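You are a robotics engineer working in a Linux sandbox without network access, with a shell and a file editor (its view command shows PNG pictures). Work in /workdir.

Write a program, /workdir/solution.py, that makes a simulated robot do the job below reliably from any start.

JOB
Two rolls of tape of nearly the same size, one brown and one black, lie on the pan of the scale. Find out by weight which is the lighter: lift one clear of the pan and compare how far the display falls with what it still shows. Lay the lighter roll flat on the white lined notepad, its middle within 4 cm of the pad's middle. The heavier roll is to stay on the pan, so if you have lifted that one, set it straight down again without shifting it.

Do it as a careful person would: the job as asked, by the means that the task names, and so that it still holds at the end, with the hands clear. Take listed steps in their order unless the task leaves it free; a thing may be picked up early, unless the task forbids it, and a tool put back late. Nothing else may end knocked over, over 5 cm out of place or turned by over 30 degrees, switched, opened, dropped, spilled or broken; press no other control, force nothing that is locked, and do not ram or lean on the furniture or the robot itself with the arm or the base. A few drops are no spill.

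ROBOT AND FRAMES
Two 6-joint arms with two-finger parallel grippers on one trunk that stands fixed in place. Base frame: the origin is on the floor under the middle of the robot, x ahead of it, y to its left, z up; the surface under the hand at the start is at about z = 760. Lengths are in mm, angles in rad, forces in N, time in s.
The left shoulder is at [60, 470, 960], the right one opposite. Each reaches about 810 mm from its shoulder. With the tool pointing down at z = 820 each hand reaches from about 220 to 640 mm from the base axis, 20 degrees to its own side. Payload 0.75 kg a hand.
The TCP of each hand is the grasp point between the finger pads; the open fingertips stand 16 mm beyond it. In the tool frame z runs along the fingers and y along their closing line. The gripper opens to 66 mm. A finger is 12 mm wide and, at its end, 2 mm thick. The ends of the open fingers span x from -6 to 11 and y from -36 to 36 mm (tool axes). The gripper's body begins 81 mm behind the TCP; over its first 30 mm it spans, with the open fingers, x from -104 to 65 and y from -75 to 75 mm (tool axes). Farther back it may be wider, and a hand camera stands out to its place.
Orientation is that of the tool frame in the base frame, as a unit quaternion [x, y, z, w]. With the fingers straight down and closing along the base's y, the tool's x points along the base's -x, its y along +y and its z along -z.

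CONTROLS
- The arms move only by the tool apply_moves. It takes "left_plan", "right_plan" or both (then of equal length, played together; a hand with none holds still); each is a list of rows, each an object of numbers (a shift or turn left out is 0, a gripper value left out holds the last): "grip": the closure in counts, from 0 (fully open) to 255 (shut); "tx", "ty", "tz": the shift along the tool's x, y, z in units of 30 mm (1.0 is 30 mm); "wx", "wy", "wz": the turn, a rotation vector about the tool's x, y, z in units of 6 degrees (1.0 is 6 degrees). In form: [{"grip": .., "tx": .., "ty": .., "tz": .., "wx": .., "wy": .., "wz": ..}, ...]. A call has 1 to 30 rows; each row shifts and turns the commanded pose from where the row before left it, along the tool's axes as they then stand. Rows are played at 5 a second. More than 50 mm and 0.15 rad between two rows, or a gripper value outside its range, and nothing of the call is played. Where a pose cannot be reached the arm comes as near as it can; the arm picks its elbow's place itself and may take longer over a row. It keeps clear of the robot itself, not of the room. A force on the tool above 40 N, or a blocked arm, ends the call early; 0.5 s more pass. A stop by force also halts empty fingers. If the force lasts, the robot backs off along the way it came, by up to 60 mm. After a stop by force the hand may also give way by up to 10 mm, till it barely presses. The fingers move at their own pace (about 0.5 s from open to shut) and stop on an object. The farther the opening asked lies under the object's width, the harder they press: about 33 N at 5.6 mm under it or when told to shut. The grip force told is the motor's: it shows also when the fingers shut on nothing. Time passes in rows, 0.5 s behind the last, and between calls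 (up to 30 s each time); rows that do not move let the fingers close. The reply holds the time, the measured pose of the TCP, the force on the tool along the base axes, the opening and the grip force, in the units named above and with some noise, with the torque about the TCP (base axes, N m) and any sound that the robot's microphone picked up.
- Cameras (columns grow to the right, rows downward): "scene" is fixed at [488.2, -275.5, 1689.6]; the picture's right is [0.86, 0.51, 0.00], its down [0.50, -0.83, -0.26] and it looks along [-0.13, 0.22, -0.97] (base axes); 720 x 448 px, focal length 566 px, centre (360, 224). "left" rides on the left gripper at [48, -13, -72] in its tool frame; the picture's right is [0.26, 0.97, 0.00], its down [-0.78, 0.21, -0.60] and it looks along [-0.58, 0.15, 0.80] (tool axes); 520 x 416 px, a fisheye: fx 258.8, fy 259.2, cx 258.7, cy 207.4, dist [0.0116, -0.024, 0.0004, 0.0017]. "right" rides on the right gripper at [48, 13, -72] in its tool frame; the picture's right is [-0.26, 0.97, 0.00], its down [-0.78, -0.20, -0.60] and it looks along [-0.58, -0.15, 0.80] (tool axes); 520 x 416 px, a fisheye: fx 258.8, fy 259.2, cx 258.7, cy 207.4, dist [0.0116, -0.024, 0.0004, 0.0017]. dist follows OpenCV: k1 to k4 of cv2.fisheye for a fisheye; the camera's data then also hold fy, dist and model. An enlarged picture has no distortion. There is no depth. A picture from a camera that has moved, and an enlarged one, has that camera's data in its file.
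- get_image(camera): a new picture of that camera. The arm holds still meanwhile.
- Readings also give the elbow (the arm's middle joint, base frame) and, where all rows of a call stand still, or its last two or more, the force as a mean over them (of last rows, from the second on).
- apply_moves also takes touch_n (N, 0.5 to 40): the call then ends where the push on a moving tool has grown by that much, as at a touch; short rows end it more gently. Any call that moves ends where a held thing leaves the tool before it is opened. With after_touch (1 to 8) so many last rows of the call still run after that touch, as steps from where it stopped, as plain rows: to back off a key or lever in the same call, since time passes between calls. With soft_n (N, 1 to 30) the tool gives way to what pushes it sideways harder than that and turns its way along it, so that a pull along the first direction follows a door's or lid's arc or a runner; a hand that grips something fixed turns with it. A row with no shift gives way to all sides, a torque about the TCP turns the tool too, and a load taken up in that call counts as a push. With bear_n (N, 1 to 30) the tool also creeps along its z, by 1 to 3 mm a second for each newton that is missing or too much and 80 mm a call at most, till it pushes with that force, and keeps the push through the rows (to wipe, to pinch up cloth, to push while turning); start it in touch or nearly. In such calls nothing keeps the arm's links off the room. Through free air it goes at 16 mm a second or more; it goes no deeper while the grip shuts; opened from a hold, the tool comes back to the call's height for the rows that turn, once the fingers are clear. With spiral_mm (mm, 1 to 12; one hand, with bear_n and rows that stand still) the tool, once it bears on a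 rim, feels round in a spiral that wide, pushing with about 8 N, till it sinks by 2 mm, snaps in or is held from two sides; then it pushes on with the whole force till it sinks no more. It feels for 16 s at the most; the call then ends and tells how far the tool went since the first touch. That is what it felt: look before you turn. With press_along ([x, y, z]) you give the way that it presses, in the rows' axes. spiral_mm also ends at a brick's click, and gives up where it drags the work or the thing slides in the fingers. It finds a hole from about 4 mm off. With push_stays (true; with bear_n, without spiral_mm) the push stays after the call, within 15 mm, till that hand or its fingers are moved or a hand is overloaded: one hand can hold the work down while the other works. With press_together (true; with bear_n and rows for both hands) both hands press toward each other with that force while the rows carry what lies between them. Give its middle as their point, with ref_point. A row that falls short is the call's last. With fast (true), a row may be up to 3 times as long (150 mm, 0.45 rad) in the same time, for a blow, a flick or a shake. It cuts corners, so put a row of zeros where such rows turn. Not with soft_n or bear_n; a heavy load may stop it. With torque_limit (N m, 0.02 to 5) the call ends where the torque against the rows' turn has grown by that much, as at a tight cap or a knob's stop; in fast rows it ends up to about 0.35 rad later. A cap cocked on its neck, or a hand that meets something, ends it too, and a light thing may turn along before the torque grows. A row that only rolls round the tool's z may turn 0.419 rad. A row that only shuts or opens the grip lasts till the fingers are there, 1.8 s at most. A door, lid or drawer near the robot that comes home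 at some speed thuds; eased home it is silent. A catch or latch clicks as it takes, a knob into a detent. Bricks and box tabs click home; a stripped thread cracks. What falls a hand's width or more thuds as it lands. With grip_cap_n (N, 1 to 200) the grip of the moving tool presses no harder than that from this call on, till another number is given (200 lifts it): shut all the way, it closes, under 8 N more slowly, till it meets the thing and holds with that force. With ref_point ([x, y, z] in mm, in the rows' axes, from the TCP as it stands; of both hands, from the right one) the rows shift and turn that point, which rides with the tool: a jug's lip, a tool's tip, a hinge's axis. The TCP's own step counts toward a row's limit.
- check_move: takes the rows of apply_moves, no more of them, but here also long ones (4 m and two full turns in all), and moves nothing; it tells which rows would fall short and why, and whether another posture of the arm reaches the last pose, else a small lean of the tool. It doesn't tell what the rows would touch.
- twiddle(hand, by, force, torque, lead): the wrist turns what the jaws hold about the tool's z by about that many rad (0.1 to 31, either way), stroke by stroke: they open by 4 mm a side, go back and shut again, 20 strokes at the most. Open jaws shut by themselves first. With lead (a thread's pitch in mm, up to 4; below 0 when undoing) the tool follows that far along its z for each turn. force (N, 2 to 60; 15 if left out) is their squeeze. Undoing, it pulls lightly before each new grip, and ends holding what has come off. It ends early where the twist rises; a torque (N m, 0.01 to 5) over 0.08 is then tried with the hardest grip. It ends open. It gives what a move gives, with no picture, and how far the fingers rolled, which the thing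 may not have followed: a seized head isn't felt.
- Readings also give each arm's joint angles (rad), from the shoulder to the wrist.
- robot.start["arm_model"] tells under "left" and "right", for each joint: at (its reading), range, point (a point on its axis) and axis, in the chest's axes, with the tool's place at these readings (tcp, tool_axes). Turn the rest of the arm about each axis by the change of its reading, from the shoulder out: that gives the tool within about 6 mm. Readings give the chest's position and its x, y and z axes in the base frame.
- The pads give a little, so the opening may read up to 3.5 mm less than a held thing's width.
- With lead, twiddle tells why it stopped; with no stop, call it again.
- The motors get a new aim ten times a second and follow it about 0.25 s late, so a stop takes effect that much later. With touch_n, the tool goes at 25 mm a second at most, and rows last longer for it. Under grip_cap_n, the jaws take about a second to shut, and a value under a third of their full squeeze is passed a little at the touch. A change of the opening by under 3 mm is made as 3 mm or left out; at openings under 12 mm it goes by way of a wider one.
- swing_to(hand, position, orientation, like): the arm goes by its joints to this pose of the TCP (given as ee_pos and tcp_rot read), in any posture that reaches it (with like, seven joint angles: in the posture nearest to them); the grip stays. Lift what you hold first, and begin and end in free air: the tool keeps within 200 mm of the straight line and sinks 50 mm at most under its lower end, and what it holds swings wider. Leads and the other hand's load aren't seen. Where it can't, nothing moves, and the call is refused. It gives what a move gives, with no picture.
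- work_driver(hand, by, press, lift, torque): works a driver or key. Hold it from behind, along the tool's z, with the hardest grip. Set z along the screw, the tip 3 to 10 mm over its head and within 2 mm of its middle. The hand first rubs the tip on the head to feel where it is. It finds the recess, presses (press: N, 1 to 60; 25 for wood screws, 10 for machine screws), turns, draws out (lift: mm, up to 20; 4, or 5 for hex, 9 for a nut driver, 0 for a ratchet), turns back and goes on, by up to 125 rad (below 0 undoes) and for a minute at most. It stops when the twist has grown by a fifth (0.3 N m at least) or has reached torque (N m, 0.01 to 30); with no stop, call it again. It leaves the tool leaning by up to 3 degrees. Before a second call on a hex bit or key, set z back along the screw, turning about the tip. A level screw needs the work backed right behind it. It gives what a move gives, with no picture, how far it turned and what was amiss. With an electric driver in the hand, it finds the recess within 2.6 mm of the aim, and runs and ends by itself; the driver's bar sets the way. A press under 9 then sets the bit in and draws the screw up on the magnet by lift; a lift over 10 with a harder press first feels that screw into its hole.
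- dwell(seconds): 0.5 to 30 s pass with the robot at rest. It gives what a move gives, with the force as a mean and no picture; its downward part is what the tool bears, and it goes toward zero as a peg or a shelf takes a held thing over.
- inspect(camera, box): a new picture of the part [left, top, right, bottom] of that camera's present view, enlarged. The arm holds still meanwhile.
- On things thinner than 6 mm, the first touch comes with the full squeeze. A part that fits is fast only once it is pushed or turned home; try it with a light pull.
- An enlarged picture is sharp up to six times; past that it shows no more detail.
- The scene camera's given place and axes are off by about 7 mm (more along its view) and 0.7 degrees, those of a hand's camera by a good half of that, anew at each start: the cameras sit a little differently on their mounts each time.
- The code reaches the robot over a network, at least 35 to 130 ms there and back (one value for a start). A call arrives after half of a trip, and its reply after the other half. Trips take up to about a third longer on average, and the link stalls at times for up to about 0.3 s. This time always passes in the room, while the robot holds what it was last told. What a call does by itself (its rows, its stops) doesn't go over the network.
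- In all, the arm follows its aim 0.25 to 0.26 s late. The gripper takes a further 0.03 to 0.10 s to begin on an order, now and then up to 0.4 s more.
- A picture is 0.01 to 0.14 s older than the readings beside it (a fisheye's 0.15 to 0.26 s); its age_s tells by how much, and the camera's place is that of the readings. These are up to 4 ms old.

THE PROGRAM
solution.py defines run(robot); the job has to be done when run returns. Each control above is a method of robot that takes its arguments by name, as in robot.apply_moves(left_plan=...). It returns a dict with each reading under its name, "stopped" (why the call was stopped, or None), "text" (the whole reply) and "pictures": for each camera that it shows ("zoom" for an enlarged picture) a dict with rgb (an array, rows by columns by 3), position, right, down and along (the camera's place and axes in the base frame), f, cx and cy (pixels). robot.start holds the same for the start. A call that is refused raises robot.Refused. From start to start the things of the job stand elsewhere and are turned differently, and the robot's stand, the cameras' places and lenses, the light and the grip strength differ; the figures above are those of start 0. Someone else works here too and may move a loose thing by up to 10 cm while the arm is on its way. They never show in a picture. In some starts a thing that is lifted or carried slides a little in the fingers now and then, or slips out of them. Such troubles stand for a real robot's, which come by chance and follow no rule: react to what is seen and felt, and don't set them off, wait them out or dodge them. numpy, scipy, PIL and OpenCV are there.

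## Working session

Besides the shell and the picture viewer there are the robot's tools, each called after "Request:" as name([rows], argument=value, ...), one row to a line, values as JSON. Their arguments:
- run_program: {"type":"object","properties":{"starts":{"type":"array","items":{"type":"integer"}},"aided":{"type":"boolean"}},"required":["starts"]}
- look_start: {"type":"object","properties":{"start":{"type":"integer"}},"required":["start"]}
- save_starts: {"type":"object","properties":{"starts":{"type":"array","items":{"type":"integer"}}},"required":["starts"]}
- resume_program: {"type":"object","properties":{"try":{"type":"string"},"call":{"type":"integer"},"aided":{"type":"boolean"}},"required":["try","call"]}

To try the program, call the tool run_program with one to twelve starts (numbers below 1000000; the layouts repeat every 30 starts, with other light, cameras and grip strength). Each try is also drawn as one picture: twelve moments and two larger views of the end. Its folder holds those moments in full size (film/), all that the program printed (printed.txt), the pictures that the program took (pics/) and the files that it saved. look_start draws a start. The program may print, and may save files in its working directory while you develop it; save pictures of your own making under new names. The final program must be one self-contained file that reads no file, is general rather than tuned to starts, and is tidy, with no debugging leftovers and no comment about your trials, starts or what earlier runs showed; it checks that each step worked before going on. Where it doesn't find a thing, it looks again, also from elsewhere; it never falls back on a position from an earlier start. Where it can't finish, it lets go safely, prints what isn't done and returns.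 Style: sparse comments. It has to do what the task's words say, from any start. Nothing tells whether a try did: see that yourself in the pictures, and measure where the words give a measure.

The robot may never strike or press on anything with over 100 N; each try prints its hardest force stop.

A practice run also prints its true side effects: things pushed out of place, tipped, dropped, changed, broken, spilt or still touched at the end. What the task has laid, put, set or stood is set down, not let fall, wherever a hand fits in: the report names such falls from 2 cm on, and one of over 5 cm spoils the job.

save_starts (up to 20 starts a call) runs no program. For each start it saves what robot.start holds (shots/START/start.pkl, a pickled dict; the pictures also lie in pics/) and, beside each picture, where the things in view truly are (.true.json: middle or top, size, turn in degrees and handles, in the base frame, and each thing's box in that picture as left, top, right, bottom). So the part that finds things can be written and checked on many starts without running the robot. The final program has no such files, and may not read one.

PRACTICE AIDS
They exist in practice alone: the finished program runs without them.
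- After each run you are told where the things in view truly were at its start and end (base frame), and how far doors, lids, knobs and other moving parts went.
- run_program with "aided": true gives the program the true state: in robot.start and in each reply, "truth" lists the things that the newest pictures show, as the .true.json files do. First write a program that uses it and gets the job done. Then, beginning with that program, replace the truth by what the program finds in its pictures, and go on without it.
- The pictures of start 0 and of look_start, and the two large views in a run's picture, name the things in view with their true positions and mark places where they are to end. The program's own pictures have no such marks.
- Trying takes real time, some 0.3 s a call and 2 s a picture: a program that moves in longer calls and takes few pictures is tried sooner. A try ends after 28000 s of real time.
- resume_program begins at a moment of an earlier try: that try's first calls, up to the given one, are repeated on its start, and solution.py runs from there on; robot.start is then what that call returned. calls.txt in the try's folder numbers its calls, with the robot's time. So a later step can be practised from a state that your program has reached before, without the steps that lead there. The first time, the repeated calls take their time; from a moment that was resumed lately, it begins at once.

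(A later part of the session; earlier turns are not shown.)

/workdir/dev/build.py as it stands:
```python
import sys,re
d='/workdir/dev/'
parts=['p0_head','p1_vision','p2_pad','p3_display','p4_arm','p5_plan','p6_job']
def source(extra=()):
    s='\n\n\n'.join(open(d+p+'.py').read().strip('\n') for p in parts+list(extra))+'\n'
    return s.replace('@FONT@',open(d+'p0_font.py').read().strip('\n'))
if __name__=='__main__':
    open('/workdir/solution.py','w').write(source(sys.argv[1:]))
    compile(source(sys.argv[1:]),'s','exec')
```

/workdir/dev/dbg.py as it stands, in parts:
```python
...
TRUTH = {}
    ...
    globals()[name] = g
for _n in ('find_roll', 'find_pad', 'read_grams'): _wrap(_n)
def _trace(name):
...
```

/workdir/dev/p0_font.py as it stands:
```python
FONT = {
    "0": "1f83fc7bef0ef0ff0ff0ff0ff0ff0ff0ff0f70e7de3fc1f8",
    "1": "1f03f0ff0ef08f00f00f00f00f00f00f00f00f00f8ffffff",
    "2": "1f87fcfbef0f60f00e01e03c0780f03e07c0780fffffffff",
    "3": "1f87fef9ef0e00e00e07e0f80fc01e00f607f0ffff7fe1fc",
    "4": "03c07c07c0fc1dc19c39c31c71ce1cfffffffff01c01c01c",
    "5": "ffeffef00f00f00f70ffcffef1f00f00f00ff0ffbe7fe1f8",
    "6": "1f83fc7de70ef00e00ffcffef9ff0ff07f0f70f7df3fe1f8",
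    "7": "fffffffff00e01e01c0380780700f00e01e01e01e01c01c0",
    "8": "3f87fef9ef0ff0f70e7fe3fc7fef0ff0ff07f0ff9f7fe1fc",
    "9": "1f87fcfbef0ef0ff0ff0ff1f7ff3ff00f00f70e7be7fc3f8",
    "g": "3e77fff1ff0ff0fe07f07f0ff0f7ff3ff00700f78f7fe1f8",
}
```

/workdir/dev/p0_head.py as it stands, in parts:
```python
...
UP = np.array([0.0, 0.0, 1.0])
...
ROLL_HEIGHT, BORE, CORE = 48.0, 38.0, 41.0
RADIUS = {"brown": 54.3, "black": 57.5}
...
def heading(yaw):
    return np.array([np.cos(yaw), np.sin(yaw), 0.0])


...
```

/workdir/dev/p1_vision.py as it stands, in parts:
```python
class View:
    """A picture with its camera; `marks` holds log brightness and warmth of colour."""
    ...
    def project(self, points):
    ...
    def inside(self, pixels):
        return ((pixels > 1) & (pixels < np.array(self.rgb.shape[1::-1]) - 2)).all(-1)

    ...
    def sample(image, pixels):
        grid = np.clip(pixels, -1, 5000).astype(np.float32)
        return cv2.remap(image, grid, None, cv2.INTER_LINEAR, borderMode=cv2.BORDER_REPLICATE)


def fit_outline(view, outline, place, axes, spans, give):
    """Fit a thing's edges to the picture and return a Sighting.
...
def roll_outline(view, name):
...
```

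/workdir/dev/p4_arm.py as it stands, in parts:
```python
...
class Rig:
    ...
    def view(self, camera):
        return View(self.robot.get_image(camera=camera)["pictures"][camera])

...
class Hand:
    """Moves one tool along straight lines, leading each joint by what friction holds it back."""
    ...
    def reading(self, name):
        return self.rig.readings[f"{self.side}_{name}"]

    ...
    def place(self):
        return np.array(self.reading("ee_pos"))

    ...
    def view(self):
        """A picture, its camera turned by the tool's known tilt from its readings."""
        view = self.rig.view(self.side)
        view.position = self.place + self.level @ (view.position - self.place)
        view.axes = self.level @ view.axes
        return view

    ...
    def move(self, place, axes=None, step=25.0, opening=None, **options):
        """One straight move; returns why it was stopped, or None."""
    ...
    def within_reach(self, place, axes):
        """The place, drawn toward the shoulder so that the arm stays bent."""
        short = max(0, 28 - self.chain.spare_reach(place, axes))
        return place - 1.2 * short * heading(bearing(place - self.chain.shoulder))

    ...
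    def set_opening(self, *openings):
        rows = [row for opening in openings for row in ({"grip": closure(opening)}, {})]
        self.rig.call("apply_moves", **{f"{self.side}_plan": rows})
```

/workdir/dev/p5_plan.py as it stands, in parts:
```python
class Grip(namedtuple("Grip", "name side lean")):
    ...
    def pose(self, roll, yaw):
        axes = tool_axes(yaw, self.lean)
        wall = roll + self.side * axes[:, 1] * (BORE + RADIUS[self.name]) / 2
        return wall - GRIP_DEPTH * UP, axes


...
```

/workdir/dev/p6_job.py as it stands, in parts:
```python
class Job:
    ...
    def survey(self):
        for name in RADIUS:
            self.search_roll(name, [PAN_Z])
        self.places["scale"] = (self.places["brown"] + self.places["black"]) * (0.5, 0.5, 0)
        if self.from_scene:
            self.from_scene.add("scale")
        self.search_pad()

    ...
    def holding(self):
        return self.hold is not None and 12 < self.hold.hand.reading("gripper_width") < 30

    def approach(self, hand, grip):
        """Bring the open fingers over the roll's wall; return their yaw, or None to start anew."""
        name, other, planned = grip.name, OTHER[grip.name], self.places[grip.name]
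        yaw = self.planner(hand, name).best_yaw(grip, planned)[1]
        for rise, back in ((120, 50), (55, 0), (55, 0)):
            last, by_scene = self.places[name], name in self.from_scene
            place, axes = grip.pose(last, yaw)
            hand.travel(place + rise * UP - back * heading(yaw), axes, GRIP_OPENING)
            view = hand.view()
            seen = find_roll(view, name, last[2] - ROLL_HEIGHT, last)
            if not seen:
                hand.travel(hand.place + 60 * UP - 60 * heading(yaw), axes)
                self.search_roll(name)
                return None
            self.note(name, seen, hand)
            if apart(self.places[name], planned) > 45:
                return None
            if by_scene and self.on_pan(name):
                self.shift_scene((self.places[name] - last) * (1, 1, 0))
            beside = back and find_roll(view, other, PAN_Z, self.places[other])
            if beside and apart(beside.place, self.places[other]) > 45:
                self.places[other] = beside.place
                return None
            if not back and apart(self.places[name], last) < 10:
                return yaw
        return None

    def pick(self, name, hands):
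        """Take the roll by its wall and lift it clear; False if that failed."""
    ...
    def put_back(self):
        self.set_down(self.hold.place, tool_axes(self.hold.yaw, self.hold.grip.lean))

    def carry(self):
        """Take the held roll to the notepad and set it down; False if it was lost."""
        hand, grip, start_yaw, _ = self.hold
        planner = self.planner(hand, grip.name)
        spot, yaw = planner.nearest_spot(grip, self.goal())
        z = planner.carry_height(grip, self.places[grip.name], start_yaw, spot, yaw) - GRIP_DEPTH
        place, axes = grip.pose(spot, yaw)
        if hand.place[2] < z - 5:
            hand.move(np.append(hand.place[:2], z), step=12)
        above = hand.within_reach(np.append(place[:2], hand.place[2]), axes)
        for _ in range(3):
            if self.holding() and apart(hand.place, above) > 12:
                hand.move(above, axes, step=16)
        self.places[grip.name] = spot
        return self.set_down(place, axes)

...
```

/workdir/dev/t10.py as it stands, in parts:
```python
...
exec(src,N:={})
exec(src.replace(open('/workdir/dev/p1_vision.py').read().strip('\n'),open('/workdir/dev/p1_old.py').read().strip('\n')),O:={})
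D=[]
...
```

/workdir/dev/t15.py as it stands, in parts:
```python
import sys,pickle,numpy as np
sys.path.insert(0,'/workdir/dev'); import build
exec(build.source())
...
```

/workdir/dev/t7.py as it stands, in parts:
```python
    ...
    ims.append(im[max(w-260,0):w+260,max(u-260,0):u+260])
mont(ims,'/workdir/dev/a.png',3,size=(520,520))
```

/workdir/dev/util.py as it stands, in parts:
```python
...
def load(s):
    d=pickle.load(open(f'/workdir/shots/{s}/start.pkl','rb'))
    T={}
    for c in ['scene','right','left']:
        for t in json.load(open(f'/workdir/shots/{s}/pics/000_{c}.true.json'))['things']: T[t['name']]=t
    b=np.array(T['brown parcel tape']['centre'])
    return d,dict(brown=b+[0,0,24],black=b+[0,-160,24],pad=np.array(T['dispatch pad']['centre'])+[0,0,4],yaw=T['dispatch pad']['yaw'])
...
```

```bash
cd /workdir; cat > dev/expS.py <<'EOF'
import pickle
def run(robot):
    job = Job(robot)
    job.survey()
    hand = job.right
    out = []
    def snap(tag):
        v = hand.view()
        t = TRUTH[dict(brown='brown parcel tape', black='duct tape')[name]]
        out.append(dict(tag=tag, name=name, data=v.data, position=v.position, axes=v.axes, roll=job.places[name].copy(), tcp=hand.place, tool=hand.axes, hold=(job.hold.grip.side, job.hold.grip.lean, job.hold.yaw) if job.hold else None, true=t['centre'], tilt=t.get('tilt'), w=hand.reading('gripper_width')))
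    so = Hand.set_opening
    def so2(self, *o):
        so(self, *o)
        if o == (0,) and not job.hold: snap('closed')
    Hand.set_opening = so2
    for name in ('brown', 'black'):
        for _ in range(4):
            if job.pick(name, [hand]): break
        else: continue
        snap('lifted')
        hand.move(hand.place + 25 * UP, step=8); snap('higher')
        for rise in (10, 18, 26):
            hand.move(job.hold.place + (rise - 10 if rise == 10 else rise - 8) * UP, step=8)
            hand.set_opening(28); hand.move(job.hold.place + rise * UP, step=8); hand.set_opening(0)
            hand.move(hand.place + 25 * UP, step=8); snap(f'slid{rise}')
        job.put_back()
    pickle.dump(out, open('snaps.pkl', 'wb'))
EOF
python3 dev/build.py dbg expS
```

```text
(no output)
```

Request:
run_program(starts=[1032,1033,1037,1043,1044,1048], aided=true)

```text
start 1032: the program ran to its end; ended at 92 s after 75 calls; force stops 0; side effects: none; picture: runs/024_start1032/film.png
truly, at the start (base frame, mm): brown parcel tape middle [490.0, -323.0, 889.0], turned -90.0 degrees; dispatch pad middle [333.0, -112.0, 764.0], turned -156.0 degrees; duct tape middle [490.0, -483.0, 889.0], turned -90.0 degrees; parcel scale tare button middle [346.0, -463.0, 824.0], slid to -0.0 (shut 0.0, open 2.0); black divider board middle [472.0, 397.0, 835.0], turned -111.0 degrees; parcel scale middle [490.0, -403.0, 970.0], turned -90.0 degrees; yellow parcel tape middle [336.0, 434.0, 784.0], turned -90.0 degrees; mat grip pack middle [469.0, 435.0, 776.0], turned -93.0 degrees; white ballpoint pen middle [382.0, 491.0, 766.0], turned -93.0 degrees; mat grip pack middle [471.0, 390.0, 776.0], turned -93.0 degrees; black grip box middle [497.0,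 367.0, 797.0], turned -93.0 degrees; mat grip pack middle [461.0, 346.0, 776.0], turned -93.0 degrees; amber parcel tape middle [318.0, 329.0, 782.0], turned -90.0 degrees; white ballpoint pen middle [532.0, 473.0, 766.0], turned -91.0 degrees; mat grip pack middle [463.0, 301.0, 776.0], turned -93.0 degrees; mat grip pack middle [459.0, 301.0, 768.0], turned -93.0 degrees
truly, at the end (base frame, mm): brown parcel tape middle [500.0, -324.0, 889.0], turned -81.0 degrees; dispatch pad middle [333.0, -112.0, 764.0], turned -156.0 degrees; duct tape middle [499.0, -481.0, 889.0], turned -81.0 degrees; parcel scale middle [490.0, -403.0, 970.0], turned -90.0 degrees; parcel scale tare button middle [346.0, -463.0, 824.0], slid to -0.0 (shut 0.0, open 2.0); black divider board middle [472.0, 397.0, 835.0], turned -111.0 degrees; yellow parcel tape middle [336.0, 434.0, 784.0], turned -90.0 degrees; mat grip pack middle [469.0, 435.0, 776.0], turned -93.0 degrees; white ballpoint pen middle [382.0, 491.0, 766.0], turned -93.0 degrees; mat grip pack middle [471.0, 390.0, 776.0], turned -93.0 degrees; black grip box middle [497.0, 367.0, 797.0], turned -93.0 degrees; mat grip pack middle [461.0, 346.0, 776.0], turned -93.0 degrees; amber parcel tape middle [318.0, 329.0, 782.0], turned -90.0 degrees; white ballpoint pen middle [532.0, 473.0, 766.0], turned -91.0 degrees; mat grip pack middle [463.0, 301.0, 776.0], turned -93.0 degrees; mat grip pack middle [459.0, 301.0, 768.0], turned -93.0 degrees
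truly, parts that move: parcel scale tare button slides from 0 (shut) to 2 (open) mm: -0 at the start, -0 to -0 on the way, -0 at the end; stapler arm turns from 0 (shut) to 9 (open) degrees: -0 at the start, -0 to -0 on the way, -0 at the end

start 1033: the program ran to its end; ended at 91 s after 75 calls; force stops 0; side effects: none; picture: runs/024_start1033/film.png
truly, at the start (base frame, mm): brown parcel tape middle [440.0, -69.0, 889.0], turned -90.0 degrees; dispatch pad middle [310.0, 141.0, 764.0], turned -90.0 degrees; parcel scale tare button middle [296.0, -209.0, 824.0], slid to -0.0 (shut 0.0, open 2.0); duct tape middle [440.0, -229.0, 889.0], turned -90.0 degrees; parcel scale middle [440.0, -149.0, 970.0], turned -90.0 degrees; amber parcel tape middle [268.0, 329.0, 782.0], turned -90.0 degrees; mat grip pack middle [413.0, 301.0, 776.0], turned -93.0 degrees; black divider board middle [422.0, 397.0, 835.0], turned -112.0 degrees; shipping label middle [455.0, 115.0, 761.0], its own corners [[414.0, 52.0, 761.0], [490.0, 48.0, 761.0], [496.0, 178.0, 761.0], [420.0, 182.0, 761.0]], 100% lying open; mat grip pack middle [411.0, 346.0, 776.0], turned -93.0 degrees; mat grip pack middle [419.0, 345.0, 768.0], turned -93.0 degrees; black grip box middle [447.0, 367.0, 797.0], turned -93.0 degrees; mat grip pack middle [421.0, 390.0, 776.0], turned -93.0 degrees; mat grip pack middle [417.0, 390.0, 768.0], turned -93.0 degrees; yellow parcel tape middle [286.0, 434.0, 784.0], turned -90.0 degrees; orange crayon marker middle [509.0, 356.0, 774.0], turned 177.0 degrees
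truly, at the end (base frame, mm): brown parcel tape middle [446.0, -62.0, 889.0], turned -85.0 degrees; dispatch pad middle [310.0, 141.0, 764.0], turned -90.0 degrees; duct tape middle [451.0, -220.0, 889.0], turned -73.0 degrees; parcel scale middle [440.0, -149.0, 970.0], turned -90.0 degrees; parcel scale tare button middle [296.0, -209.0, 824.0], slid to -0.0 (shut 0.0, open 2.0); amber parcel tape middle [268.0, 329.0, 782.0], turned -90.0 degrees; mat grip pack middle [413.0, 301.0, 776.0], turned -93.0 degrees; black divider board middle [422.0, 397.0, 835.0], turned -112.0 degrees; shipping label middle [455.0, 115.0, 761.0], its own corners [[414.0, 52.0, 761.0], [490.0, 48.0, 761.0], [496.0, 178.0, 761.0], [420.0, 182.0, 761.0]], 100% lying open; mat grip pack middle [411.0, 346.0, 776.0], turned -93.0 degrees; mat grip pack middle [419.0, 345.0, 768.0], turned -93.0 degrees; black grip box middle [447.0, 367.0, 797.0], turned -93.0 degrees; mat grip pack middle [421.0, 390.0, 776.0], turned -93.0 degrees; mat grip pack middle [417.0, 390.0, 768.0], turned -93.0 degrees; yellow parcel tape middle [286.0, 434.0, 784.0], turned -90.0 degrees; orange crayon marker middle [509.0, 356.0, 774.0], turned 177.0 degrees
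truly, parts that move: parcel scale tare button slides from 0 (shut) to 2 (open) mm: -0 at the start, -0 to -0 on the way, -0 at the end

start 1037: the program ran to its end; ended at 91 s after 77 calls; force stops 0; side effects: none; picture: runs/024_start1037/film.png
truly, at the start (base frame, mm): brown parcel tape middle [540.0, -123.0, 889.0], turned -90.0 degrees; dispatch pad middle [410.0, 87.0, 764.0], turned -90.0 degrees; parcel scale tare button middle [396.0, -263.0, 824.0], slid to -0.0 (shut 0.0, open 2.0); duct tape middle [540.0, -283.0, 889.0], turned -90.0 degrees; parcel scale middle [540.0, -203.0, 970.0], turned -90.0 degrees; amber parcel tape middle [368.0, 329.0, 782.0], turned -90.0 degrees; mat grip pack middle [513.0, 301.0, 776.0], turned -93.0 degrees; shipping label middle [555.0, 115.0, 761.0], its own corners [[514.0, 52.0, 761.0], [590.0, 48.0, 761.0], [596.0, 178.0, 761.0], [520.0, 182.0, 761.0]], 100% lying open
truly, at the end (base frame, mm): brown parcel tape middle [543.0, -116.0, 889.0], turned -79.0 degrees; dispatch pad middle [410.0, 87.0, 764.0], turned -90.0 degrees; duct tape middle [545.0, -273.0, 889.0], turned -83.0 degrees; parcel scale middle [540.0, -203.0, 970.0], turned -90.0 degrees; parcel scale tare button middle [396.0, -263.0, 824.0], slid to -0.0 (shut 0.0, open 2.0); amber parcel tape middle [368.0, 329.0, 782.0], turned -90.0 degrees; shipping label middle [555.0, 115.0, 761.0], its own corners [[514.0, 52.0, 761.0], [590.0, 48.0, 761.0], [596.0, 178.0, 761.0], [520.0, 182.0, 761.0]], 100% lying open; mat grip pack middle [513.0, 301.0, 776.0], turned -93.0 degrees; tape dispenser middle [910.0, -200.0, 796.0], turned -85.0 degrees
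truly, parts that move: parcel scale tare button slides from 0 (shut) to 2 (open) mm: -0 at the start, -0 to -0 on the way, -0 at the end; top drawer unit drawer slides from 0 (shut) to 455 (open) mm: 0 at the start, 0 to 0 on the way, 0 at the end

start 1043: the program ran to its end; ended at 93 s after 75 calls; force stops 0; side effects: none; picture: runs/024_start1043/film.png
truly, at the start (base frame, mm): brown parcel tape middle [540.0, -76.0, 889.0], turned -90.0 degrees; dispatch pad middle [410.0, 134.0, 764.0], turned -90.0 degrees; amber parcel tape middle [368.0, 329.0, 782.0], turned -90.0 degrees
truly, at the end (base frame, mm): brown parcel tape middle [552.0, -73.0, 889.0], turned -77.0 degrees; dispatch pad middle [410.0, 134.0, 764.0], turned -90.0 degrees; duct tape middle [557.0, -239.0, 889.0], turned -76.0 degrees; parcel scale middle [540.0, -156.0, 970.0], turned -90.0 degrees; parcel scale tare button middle [396.0, -216.0, 824.0], slid to -0.0 (shut 0.0, open 2.0); shipping label middle [555.0, 115.0, 761.0], its own corners [[514.0, 52.0, 761.0], [590.0, 48.0, 761.0], [596.0, 178.0, 761.0], [520.0, 182.0, 761.0]], 100% lying open; amber parcel tape middle [368.0, 329.0, 782.0], turned -90.0 degrees; tape dispenser middle [910.0, -200.0, 796.0], turned -85.0 degrees
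truly, parts that move: parcel scale tare button slides from 0 (shut) to 2 (open) mm: -0 at the start, -0 to -0 on the way, -0 at the end; top drawer unit drawer slides from 0 (shut) to 455 (open) mm: 0 at the start, 0 to 0 on the way, 0 at the end

start 1044: the program ran to its end; ended at 91 s after 72 calls; force stops 0; side effects: none; picture: runs/024_start1044/film.png
truly, at the start (base frame, mm): brown parcel tape middle [440.0, -158.0, 889.0], turned -90.0 degrees; dispatch pad middle [256.0, 60.0, 764.0], turned -170.0 degrees; duct tape middle [440.0, -318.0, 889.0], turned -90.0 degrees; parcel scale tare button middle [296.0, -298.0, 824.0], slid to -0.0 (shut 0.0, open 2.0); parcel scale middle [440.0, -238.0, 970.0], turned -90.0 degrees; shipping label middle [455.0, 115.0, 761.0], its own corners [[414.0, 52.0, 761.0], [490.0, 48.0, 761.0], [496.0, 178.0, 761.0], [420.0, 182.0, 761.0]], 100% lying open; amber parcel tape middle [268.0, 329.0, 782.0], turned -90.0 degrees; mat grip pack middle [413.0, 301.0, 776.0], turned -93.0 degrees; mat grip pack middle [409.0, 301.0, 768.0], turned -93.0 degrees; mat grip pack middle [411.0, 346.0, 776.0], turned -93.0 degrees; black divider board middle [422.0, 397.0, 835.0], turned -111.0 degrees; mat grip pack middle [419.0, 345.0, 768.0], turned -93.0 degrees; black grip box middle [447.0, 367.0, 797.0], turned -93.0 degrees; mat grip pack middle [421.0, 390.0, 776.0], turned -93.0 degrees; yellow parcel tape middle [286.0, 434.0, 784.0], turned -90.0 degrees; mat grip pack middle [417.0, 390.0, 768.0], turned -93.0 degrees
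truly, at the end (base frame, mm): brown parcel tape middle [444.0, -157.0, 889.0], turned -94.0 degrees; dispatch pad middle [256.0, 60.0, 764.0], turned -170.0 degrees; duct tape middle [439.0, -323.0, 889.0], turned -82.0 degrees; parcel scale middle [440.0, -238.0, 970.0], turned -90.0 degrees; parcel scale tare button middle [296.0, -298.0, 824.0], slid to -0.0 (shut 0.0, open 2.0); yellow parcel tape middle [286.0, 434.0, 784.0], turned -90.0 degrees; black divider board middle [422.0, 397.0, 835.0], turned -111.0 degrees; mat grip pack middle [421.0, 390.0, 776.0], turned -93.0 degrees; amber parcel tape middle [268.0, 329.0, 782.0], turned -90.0 degrees; mat grip pack middle [417.0, 390.0, 768.0], turned -93.0 degrees; black grip box middle [447.0, 367.0, 797.0], turned -93.0 degrees; mat grip pack middle [411.0, 346.0, 776.0], turned -93.0 degrees; mat grip pack middle [419.0, 345.0, 768.0], turned -93.0 degrees; stapler arm middle [800.0, -501.0, 801.0], turned to -0.0 degrees (shut 0.0, open 9.0); mat grip pack middle [413.0, 301.0, 776.0], turned -93.0 degrees; mat grip pack middle [409.0, 301.0, 768.0], turned -93.0 degrees
truly, parts that move: parcel scale tare button slides from 0 (shut) to 2 (open) mm: -0 at the start, -0 to -0 on the way, -0 at the end; stapler arm turns from 0 (shut) to 9 (open) degrees: -0 at the start, -0 to -0 on the way, -0 at the end

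start 1048: the program ran to its end; ended at 87 s after 68 calls; force stops 0; side effects: none; picture: runs/024_start1048/film.png
truly, at the start (base frame, mm): brown parcel tape middle [440.0, -127.0, 889.0], turned -90.0 degrees; dispatch pad middle [314.0, 55.0, 764.0], turned 91.0 degrees; duct tape middle [440.0, -287.0, 889.0], turned -90.0 degrees; parcel scale tare button middle [296.0, -267.0, 824.0], slid to -0.0 (shut 0.0, open 2.0); parcel scale middle [440.0, -207.0, 970.0], turned -90.0 degrees; shipping label middle [455.0, 115.0, 761.0], its own corners [[414.0, 52.0, 761.0], [490.0, 48.0, 761.0], [496.0, 178.0, 761.0], [420.0, 182.0, 761.0]], 100% lying open; amber parcel tape middle [268.0, 329.0, 782.0], turned -90.0 degrees; mat grip pack middle [413.0, 301.0, 776.0], turned -93.0 degrees; black divider board middle [422.0, 397.0, 835.0], turned -112.0 degrees; mat grip pack middle [411.0, 346.0, 776.0], turned -93.0 degrees; mat grip pack middle [419.0, 345.0, 768.0], turned -93.0 degrees; black grip box middle [447.0, 367.0, 797.0], turned -93.0 degrees; mat grip pack middle [421.0, 390.0, 776.0], turned -93.0 degrees; yellow parcel tape middle [286.0, 434.0, 784.0], turned -90.0 degrees; mat grip pack middle [417.0, 390.0, 768.0], turned -93.0 degrees
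truly, at the end (base frame, mm): brown parcel tape middle [441.0, -120.0, 889.0], turned -90.0 degrees; dispatch pad middle [314.0, 55.0, 764.0], turned 91.0 degrees; duct tape middle [435.0, -280.0, 889.0], turned -92.0 degrees; parcel scale middle [440.0, -207.0, 970.0], turned -90.0 degrees; parcel scale tare button middle [296.0, -267.0, 824.0], slid to -0.0 (shut 0.0, open 2.0); yellow parcel tape middle [286.0, 434.0, 784.0], turned -90.0 degrees; black divider board middle [422.0, 397.0, 835.0], turned -112.0 degrees; mat grip pack middle [420.0, 434.0, 776.0], turned -93.0 degrees; mat grip pack middle [421.0, 390.0, 776.0], turned -93.0 degrees; amber parcel tape middle [268.0, 329.0, 782.0], turned -90.0 degrees; black grip box middle [447.0, 367.0, 797.0], turned -93.0 degrees; mat grip pack middle [411.0, 346.0, 776.0], turned -93.0 degrees; mat grip pack middle [419.0, 345.0, 768.0], turned -93.0 degrees; mat grip pack middle [413.0, 301.0, 776.0], turned -93.0 degrees; orange crayon marker middle [509.0, 356.0, 774.0], turned 177.0 degrees; shipping label middle [455.0, 115.0, 761.0], its own corners [[414.0, 52.0, 761.0], [490.0, 48.0, 761.0], [496.0, 178.0, 761.0], [420.0, 182.0, 761.0]], 100% lying open
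truly, parts that move: parcel scale tare button slides from 0 (shut) to 2 (open) mm: -0 at the start, -0 to -0 on the way, -0 at the end
```

```bash
cd /workdir; cat > dev/t17.py <<'EOF'
import sys,pickle,glob,numpy as np,cv2
sys.path.insert(0,'/workdir/dev'); import build
exec(build.source())
rows=[]
for f in sorted(glob.glob('/workdir/runs/024_*/snaps.pkl'))[::2]:
    S=pickle.load(open(f,'rb'))
    for name in ('brown','black'):
        T=[s for s in S if s['name']==name]
        k=max(i for i,s in enumerate(T) if s['tag']=='closed'); T=T[k:]
        ims=[]
        v0=View(T[0]['data']); v0.position,v0.axes=T[0]['position'],T[0]['axes']
        for s in [T[0],T[2],T[4],T[5]]:
            im=s['data']['rgb'].copy()
            sl=(s['tcp'][2]-s['true'][2])-(T[0]['tcp'][2]-T[0]['true'][2])
            for r in (BORE,RADIUS[name]):
                for p in v0.project(T[0]['roll']-sl*UP+r*np.array([heading(a) for a in np.arange(40)*np.pi/20])):
                    if abs(p).max()<2000: cv2.circle(im,tuple(int(c) for c in p),2,(0,255,0),-1)
            cv2.putText(im,f"{s['tag']} {sl:.0f} w{s['w']} t{s['tilt']}",(5,30),0,1,(255,255,0),2)
            ims.append(cv2.resize(im,(312,250),interpolation=cv2.INTER_AREA))
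        rows.append(np.hstack(ims))
cv2.imwrite('/workdir/dev/a.png',np.vstack(rows[:5])[...,::-1])
EOF
python3 dev/t17.py
```

```text
(no output)
```

View /workdir/dev/a.png

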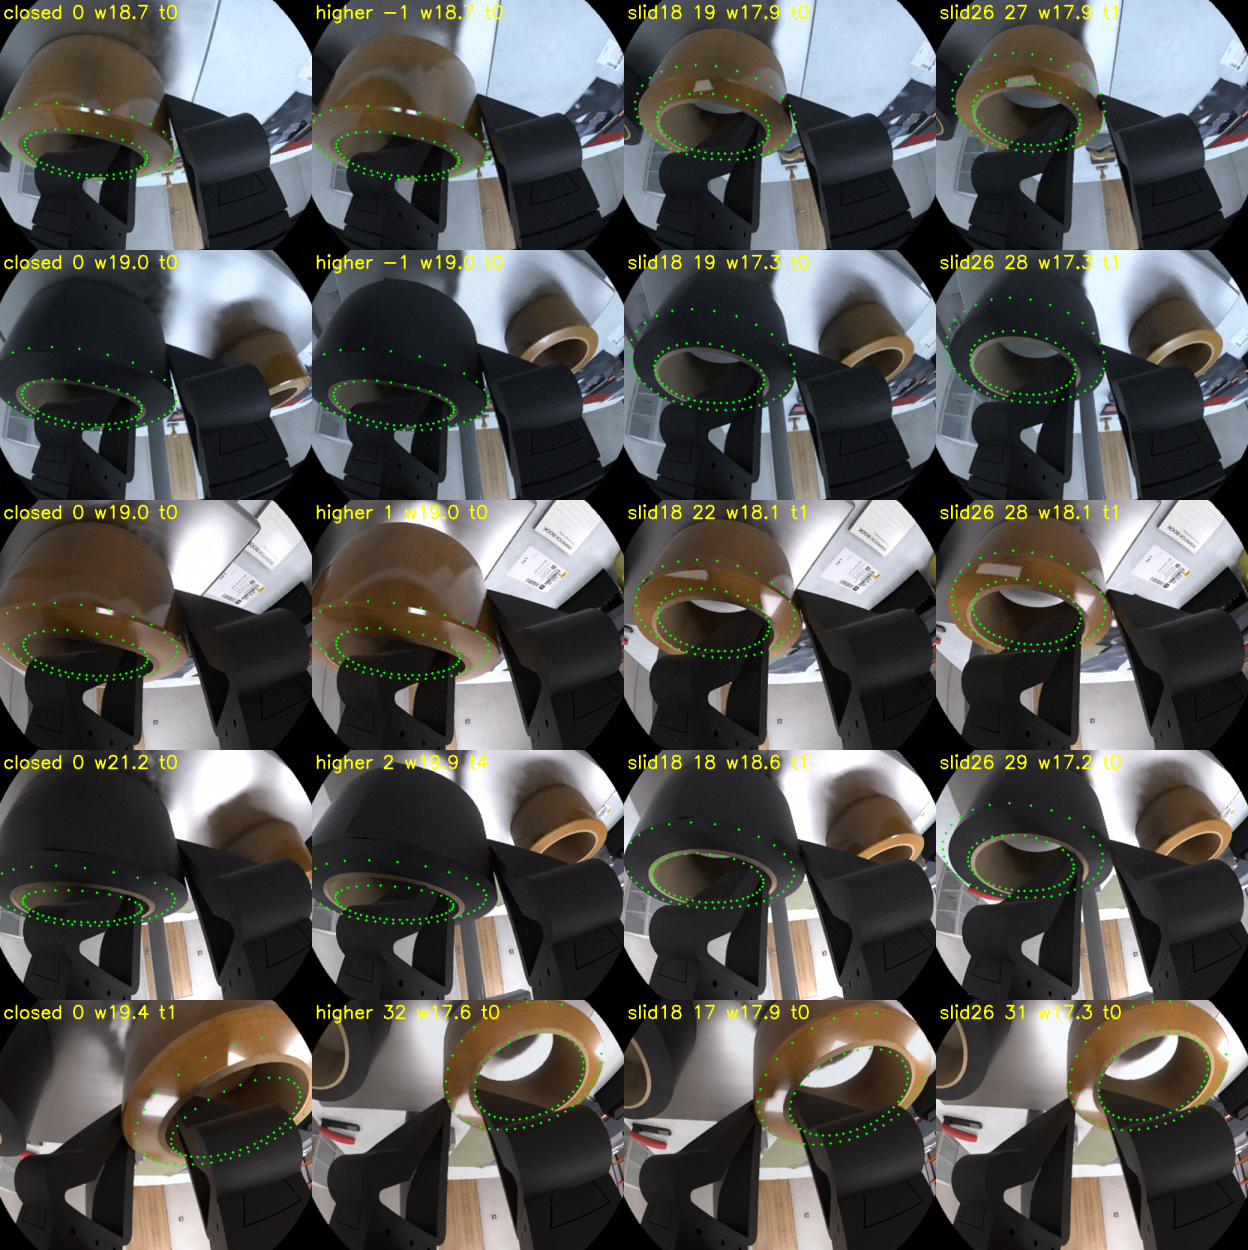

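```bash
cd /workdir; cat > dev/t18.py <<'EOF'
import sys,pickle,glob,numpy as np,cv2
sys.path.insert(0,'/workdir/dev'); import build
exec(build.source())
def slide(before, after, roll, blur=2):
    out = np.array([heading(a) for a in np.arange(72) * np.pi / 36])
    face = roll + np.arange(30, 60, 1.5)[:, None, None] * out
    first = before.project(face)
    drops = np.arange(0, 40, 2)
    a,b=(cv2.GaussianBlur(v.marks,(0,0),blur) for v in (before,after))
    sc=[]
    for d in drops:
        px=before.project(face - d * UP); k=before.inside(first)&before.inside(px)
        sc.append(np.abs(View.sample(a, first)-View.sample(b, px))[k].mean())
    sc=np.array(sc)
    return drops[sc.argmin()], sc[0], sc.min()
for f in sorted(glob.glob('/workdir/runs/024_*/snaps.pkl')):
    S=pickle.load(open(f,'rb'))
    for name in ('brown','black'):
        T=[s for s in S if s['name']==name]
        k=max(i for i,s in enumerate(T) if s['tag']=='closed'); T=T[k:]
        v0=View(T[0]['data']); v0.position,v0.axes=T[0]['position'],T[0]['axes']
        o=[]
        for s in T[1:]:
            sl=(s['tcp'][2]-s['true'][2])-(T[0]['tcp'][2]-T[0]['true'][2])
            d,a,b=slide(v0,View(s['data']),T[0]['roll'])
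            o.append(f"{sl:3.0f}/t{s['tilt']:<2}->{d:2} ({a:.2f},{b:.2f})")
        print(f[-14:-10],name,round(np.degrees(T[1]['hold'][1])),' '.join(o))
EOF
python3 dev/t18.py
```

```text
1032 brown 23  -1/t0 -> 0 (0.05,0.05)  -1/t0 -> 0 (0.07,0.07)  13/t0 ->10 (0.19,0.15)  19/t0 -> 2 (0.20,0.19)  27/t1 -> 2 (0.21,0.20)
1032 black 23  -0/t0 -> 0 (0.03,0.03)  -1/t0 -> 0 (0.05,0.05)  11/t1 ->10 (0.15,0.11)  19/t0 ->16 (0.18,0.15)  28/t1 ->26 (0.21,0.17)
1033 brown 23  -1/t5 -> 0 (0.08,0.08)  -1/t8 -> 2 (0.14,0.14)   6/t2 -> 6 (0.14,0.08)  23/t0 ->26 (0.23,0.21)  25/t1 -> 4 (0.24,0.22)
1033 black 23   1/t2 -> 2 (0.07,0.06)   2/t2 -> 2 (0.05,0.05)  14/t0 ->14 (0.19,0.12)  22/t3 ->24 (0.26,0.15)  30/t0 ->34 (0.26,0.17)
1037 brown 23   1/t0 -> 0 (0.03,0.03)   1/t0 -> 0 (0.05,0.05)  13/t0 ->14 (0.21,0.16)  22/t1 ->22 (0.25,0.23)  28/t1 ->32 (0.28,0.25)
1037 black 28   2/t4 -> 0 (0.07,0.07)   2/t4 -> 2 (0.08,0.08)  12/t1 ->10 (0.15,0.13)  18/t1 ->10 (0.19,0.17)  29/t0 -> 2 (0.20,0.19)
1043 brown 38   0/t12-> 2 (0.23,0.22)   0/t12-> 2 (0.22,0.22)   5/t3 -> 4 (0.22,0.19)  16/t1 ->14 (0.32,0.29)  28/t0 -> 4 (0.33,0.33)
1043 black 43   4/t10-> 0 (0.20,0.20)   4/t10-> 0 (0.20,0.20)  11/t0 ->10 (0.23,0.21)  20/t1 ->16 (0.27,0.25)  30/t0 ->26 (0.31,0.31)
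1044 brown 23  32/t1 ->18 (0.26,0.22)  32/t0 -> 0 (0.23,0.23)  14/t1 -> 2 (0.21,0.21)  17/t0 -> 0 (0.20,0.20)  31/t0 -> 0 (0.23,0.23)
1044 black 18   0/t0 -> 0 (0.10,0.10)   0/t0 -> 0 (0.08,0.08)  14/t0 ->14 (0.19,0.14)  17/t0 ->18 (0.20,0.16)  55/t0 -> 0 (0.23,0.23)
1048 brown 18  -1/t2 -> 0 (0.05,0.05)   0/t2 -> 0 (0.06,0.06)  14/t1 -> 4 (0.18,0.17)  21/t1 -> 6 (0.20,0.20)  32/t1 -> 2 (0.23,0.23)
1048 black 18   1/t0 -> 0 (0.02,0.02)   1/t0 -> 0 (0.04,0.04)  15/t0 ->12 (0.16,0.13)  48/t0 -> 2 (0.28,0.28)  62/t0 -> 0 (0.28,0.28)
```

```bash
cd /workdir; cat > dev/t19.py <<'EOF'
import sys,pickle,glob,numpy as np,cv2,time
sys.path.insert(0,'/workdir/dev'); import build
exec(build.source())
for f in sorted(glob.glob('/workdir/runs/024_*/snaps.pkl')):
    S=pickle.load(open(f,'rb'))
    for name in ('brown','black'):
        T=[s for s in S if s['name']==name]
        k=max(i for i,s in enumerate(T) if s['tag']=='closed'); T=T[k:]
        o=[]; t0=time.time()
        for s in T[1:]:
            sl=(s['tcp'][2]-s['true'][2])-(T[0]['tcp'][2]-T[0]['true'][2])
            v=View(s['data']); v.position,v.axes=s['position'],s['axes']
            roll=T[0]['roll']+s['tcp']-T[0]['tcp']
            out=roll_outline(v,name)
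            fits=[fit_outline(v,out,roll-d*UP,np.eye(3),(6,5,4,3,2,2),(10,0.12)) for d in (0,8,16,24,32)]
            b=max(fits,key=lambda f:f.support)
            o.append(f"{sl:3.0f}/t{s['tilt']:<2}->{roll[2]-b.place[2]:3.0f} ({b.support:.2f},{fits[0].support:.2f})")
        print(f[-14:-10],name,round(np.degrees(T[1]['hold'][1])),' '.join(o))
print(time.time()-t0)
EOF
python3 dev/t19.py
```

```text
1032 brown 23  -1/t0 -> -2 (0.63,0.63)  -1/t0 -> -2 (0.61,0.61)  13/t0 -> 11 (0.77,0.31)  19/t0 -> 18 (0.80,0.29)  27/t1 -> 27 (0.81,0.32)
1032 black 23  -0/t0 -> -1 (0.69,0.69)  -1/t0 -> -2 (0.71,0.71)  11/t1 ->  9 (0.75,0.38)  19/t0 -> 18 (0.77,0.38)  28/t1 -> 26 (0.77,0.34)
1033 brown 23  -1/t5 -> -5 (0.70,0.70)  -1/t8 -> -5 (0.65,0.65)   6/t2 ->  1 (0.74,0.74)  23/t0 -> 18 (0.80,0.36)  25/t1 -> 20 (0.81,0.35)
1033 black 23   1/t2 -> -4 (0.70,0.70)   2/t2 -> -4 (0.72,0.72)  14/t0 ->  8 (0.74,0.31)  22/t3 -> 16 (0.77,0.30)  30/t0 -> 24 (0.79,0.33)
1037 brown 23   1/t0 -> -6 (0.51,0.51)   1/t0 -> -7 (0.59,0.59)  13/t0 ->  5 (0.72,0.44)  22/t1 -> 14 (0.78,0.26)  28/t1 -> 21 (0.80,0.26)
1037 black 28   2/t4 -> -1 (0.59,0.59)   2/t4 -> -1 (0.62,0.62)  12/t1 ->  9 (0.66,0.35)  18/t1 -> 15 (0.73,0.32)  29/t0 -> 26 (0.74,0.30)
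1043 brown 38   0/t12-> -1 (0.47,0.47)   0/t12-> -1 (0.52,0.52)   5/t3 ->  3 (0.63,0.63)  16/t1 -> 14 (0.74,0.28)  28/t0 -> 25 (0.76,0.30)
1043 black 43   4/t10->  5 (0.41,0.35)   4/t10-> -0 (0.41,0.41)  11/t0 -> 10 (0.67,0.33)  20/t1 -> 19 (0.74,0.36)  30/t0 -> 28 (0.77,0.31)
1044 brown 23  32/t1 -> 29 (0.58,0.21)  32/t0 -> 29 (0.71,0.24)  14/t1 -> 12 (0.54,0.21)  17/t0 -> 15 (0.55,0.22)  31/t0 -> 29 (0.70,0.24)
1044 black 18   0/t0 -> -6 (0.51,0.51)   0/t0 -> -5 (0.37,0.37)  14/t0 ->  9 (0.58,0.30)  17/t0 -> 11 (0.60,0.27)  55/t0 ->  5 (0.34,0.31)
1048 brown 18  -1/t2 -> -2 (0.66,0.65)   0/t2 -> -2 (0.67,0.67)  14/t1 -> 12 (0.71,0.22)  21/t1 -> 19 (0.74,0.23)  32/t1 -> 29 (0.72,0.22)
1048 black 18   1/t0 -> -3 (0.65,0.65)   1/t0 -> -3 (0.68,0.68)  15/t0 -> 11 (0.68,0.23)  48/t0 ->  8 (0.30,0.23)  62/t0 -> 14 (0.28,0.25)
0.325148344039917
```

```bash
cd /workdir; python3 - <<'EOF'
p='dev/p1_vision.py'; s=open(p).read().rstrip('\n')
s+='''


def find_held_roll(view, name, due):
    """Fit a roll in the fingers, at the place where it is due or below it."""
    outline = roll_outline(view, name)
    return max((fit_outline(view, outline, due - drop * UP, np.eye(3), (6, 5, 4, 3, 2, 2), (10, 0.12))
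                for drop in range(0, 40, 8)), key=lambda f: f.support)
'''
open(p,'w').write(s)
p='dev/p6_job.py'; s=open(p).read()
s=s.replace('''    def approach(self, hand, grip):''','''    def slid_down(self):
        """Whether the held roll has slid so far that only the fingertips have it."""
        hand, grip, yaw, _ = self.hold
        due = hand.place - grip.pose(np.zeros(3), yaw)[0]
        seen = find_held_roll(hand.view(), grip.name, due)
        return seen.support > 0.5 and seen.place[2] < due[2] - 15

    def approach(self, hand, grip):''')
s=s.replace('''        """Take the held roll to the notepad and set it down; False if it was lost."""''','''        """Take the held roll to the notepad and set it down; False if it did not get there."""''')
s=s.replace('''        above = hand.within_reach(np.append(place[:2], hand.place[2]), axes)
''','''        if not self.holding() or self.slid_down():
            self.put_back()
            return False
        above = hand.within_reach(np.append(place[:2], hand.place[2]), axes)
''')
open(p,'w').write(s)
p='dev/dbg.py'; s=open(p).read()
s=s.replace("for _n in ('find_roll', 'find_pad', 'read_grams')","for _n in ('find_roll', 'find_pad', 'read_grams', 'find_held_roll')")
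open(p,'w').write(s)
EOF
python3 dev/build.py dbg
```

```text
(no output)
```

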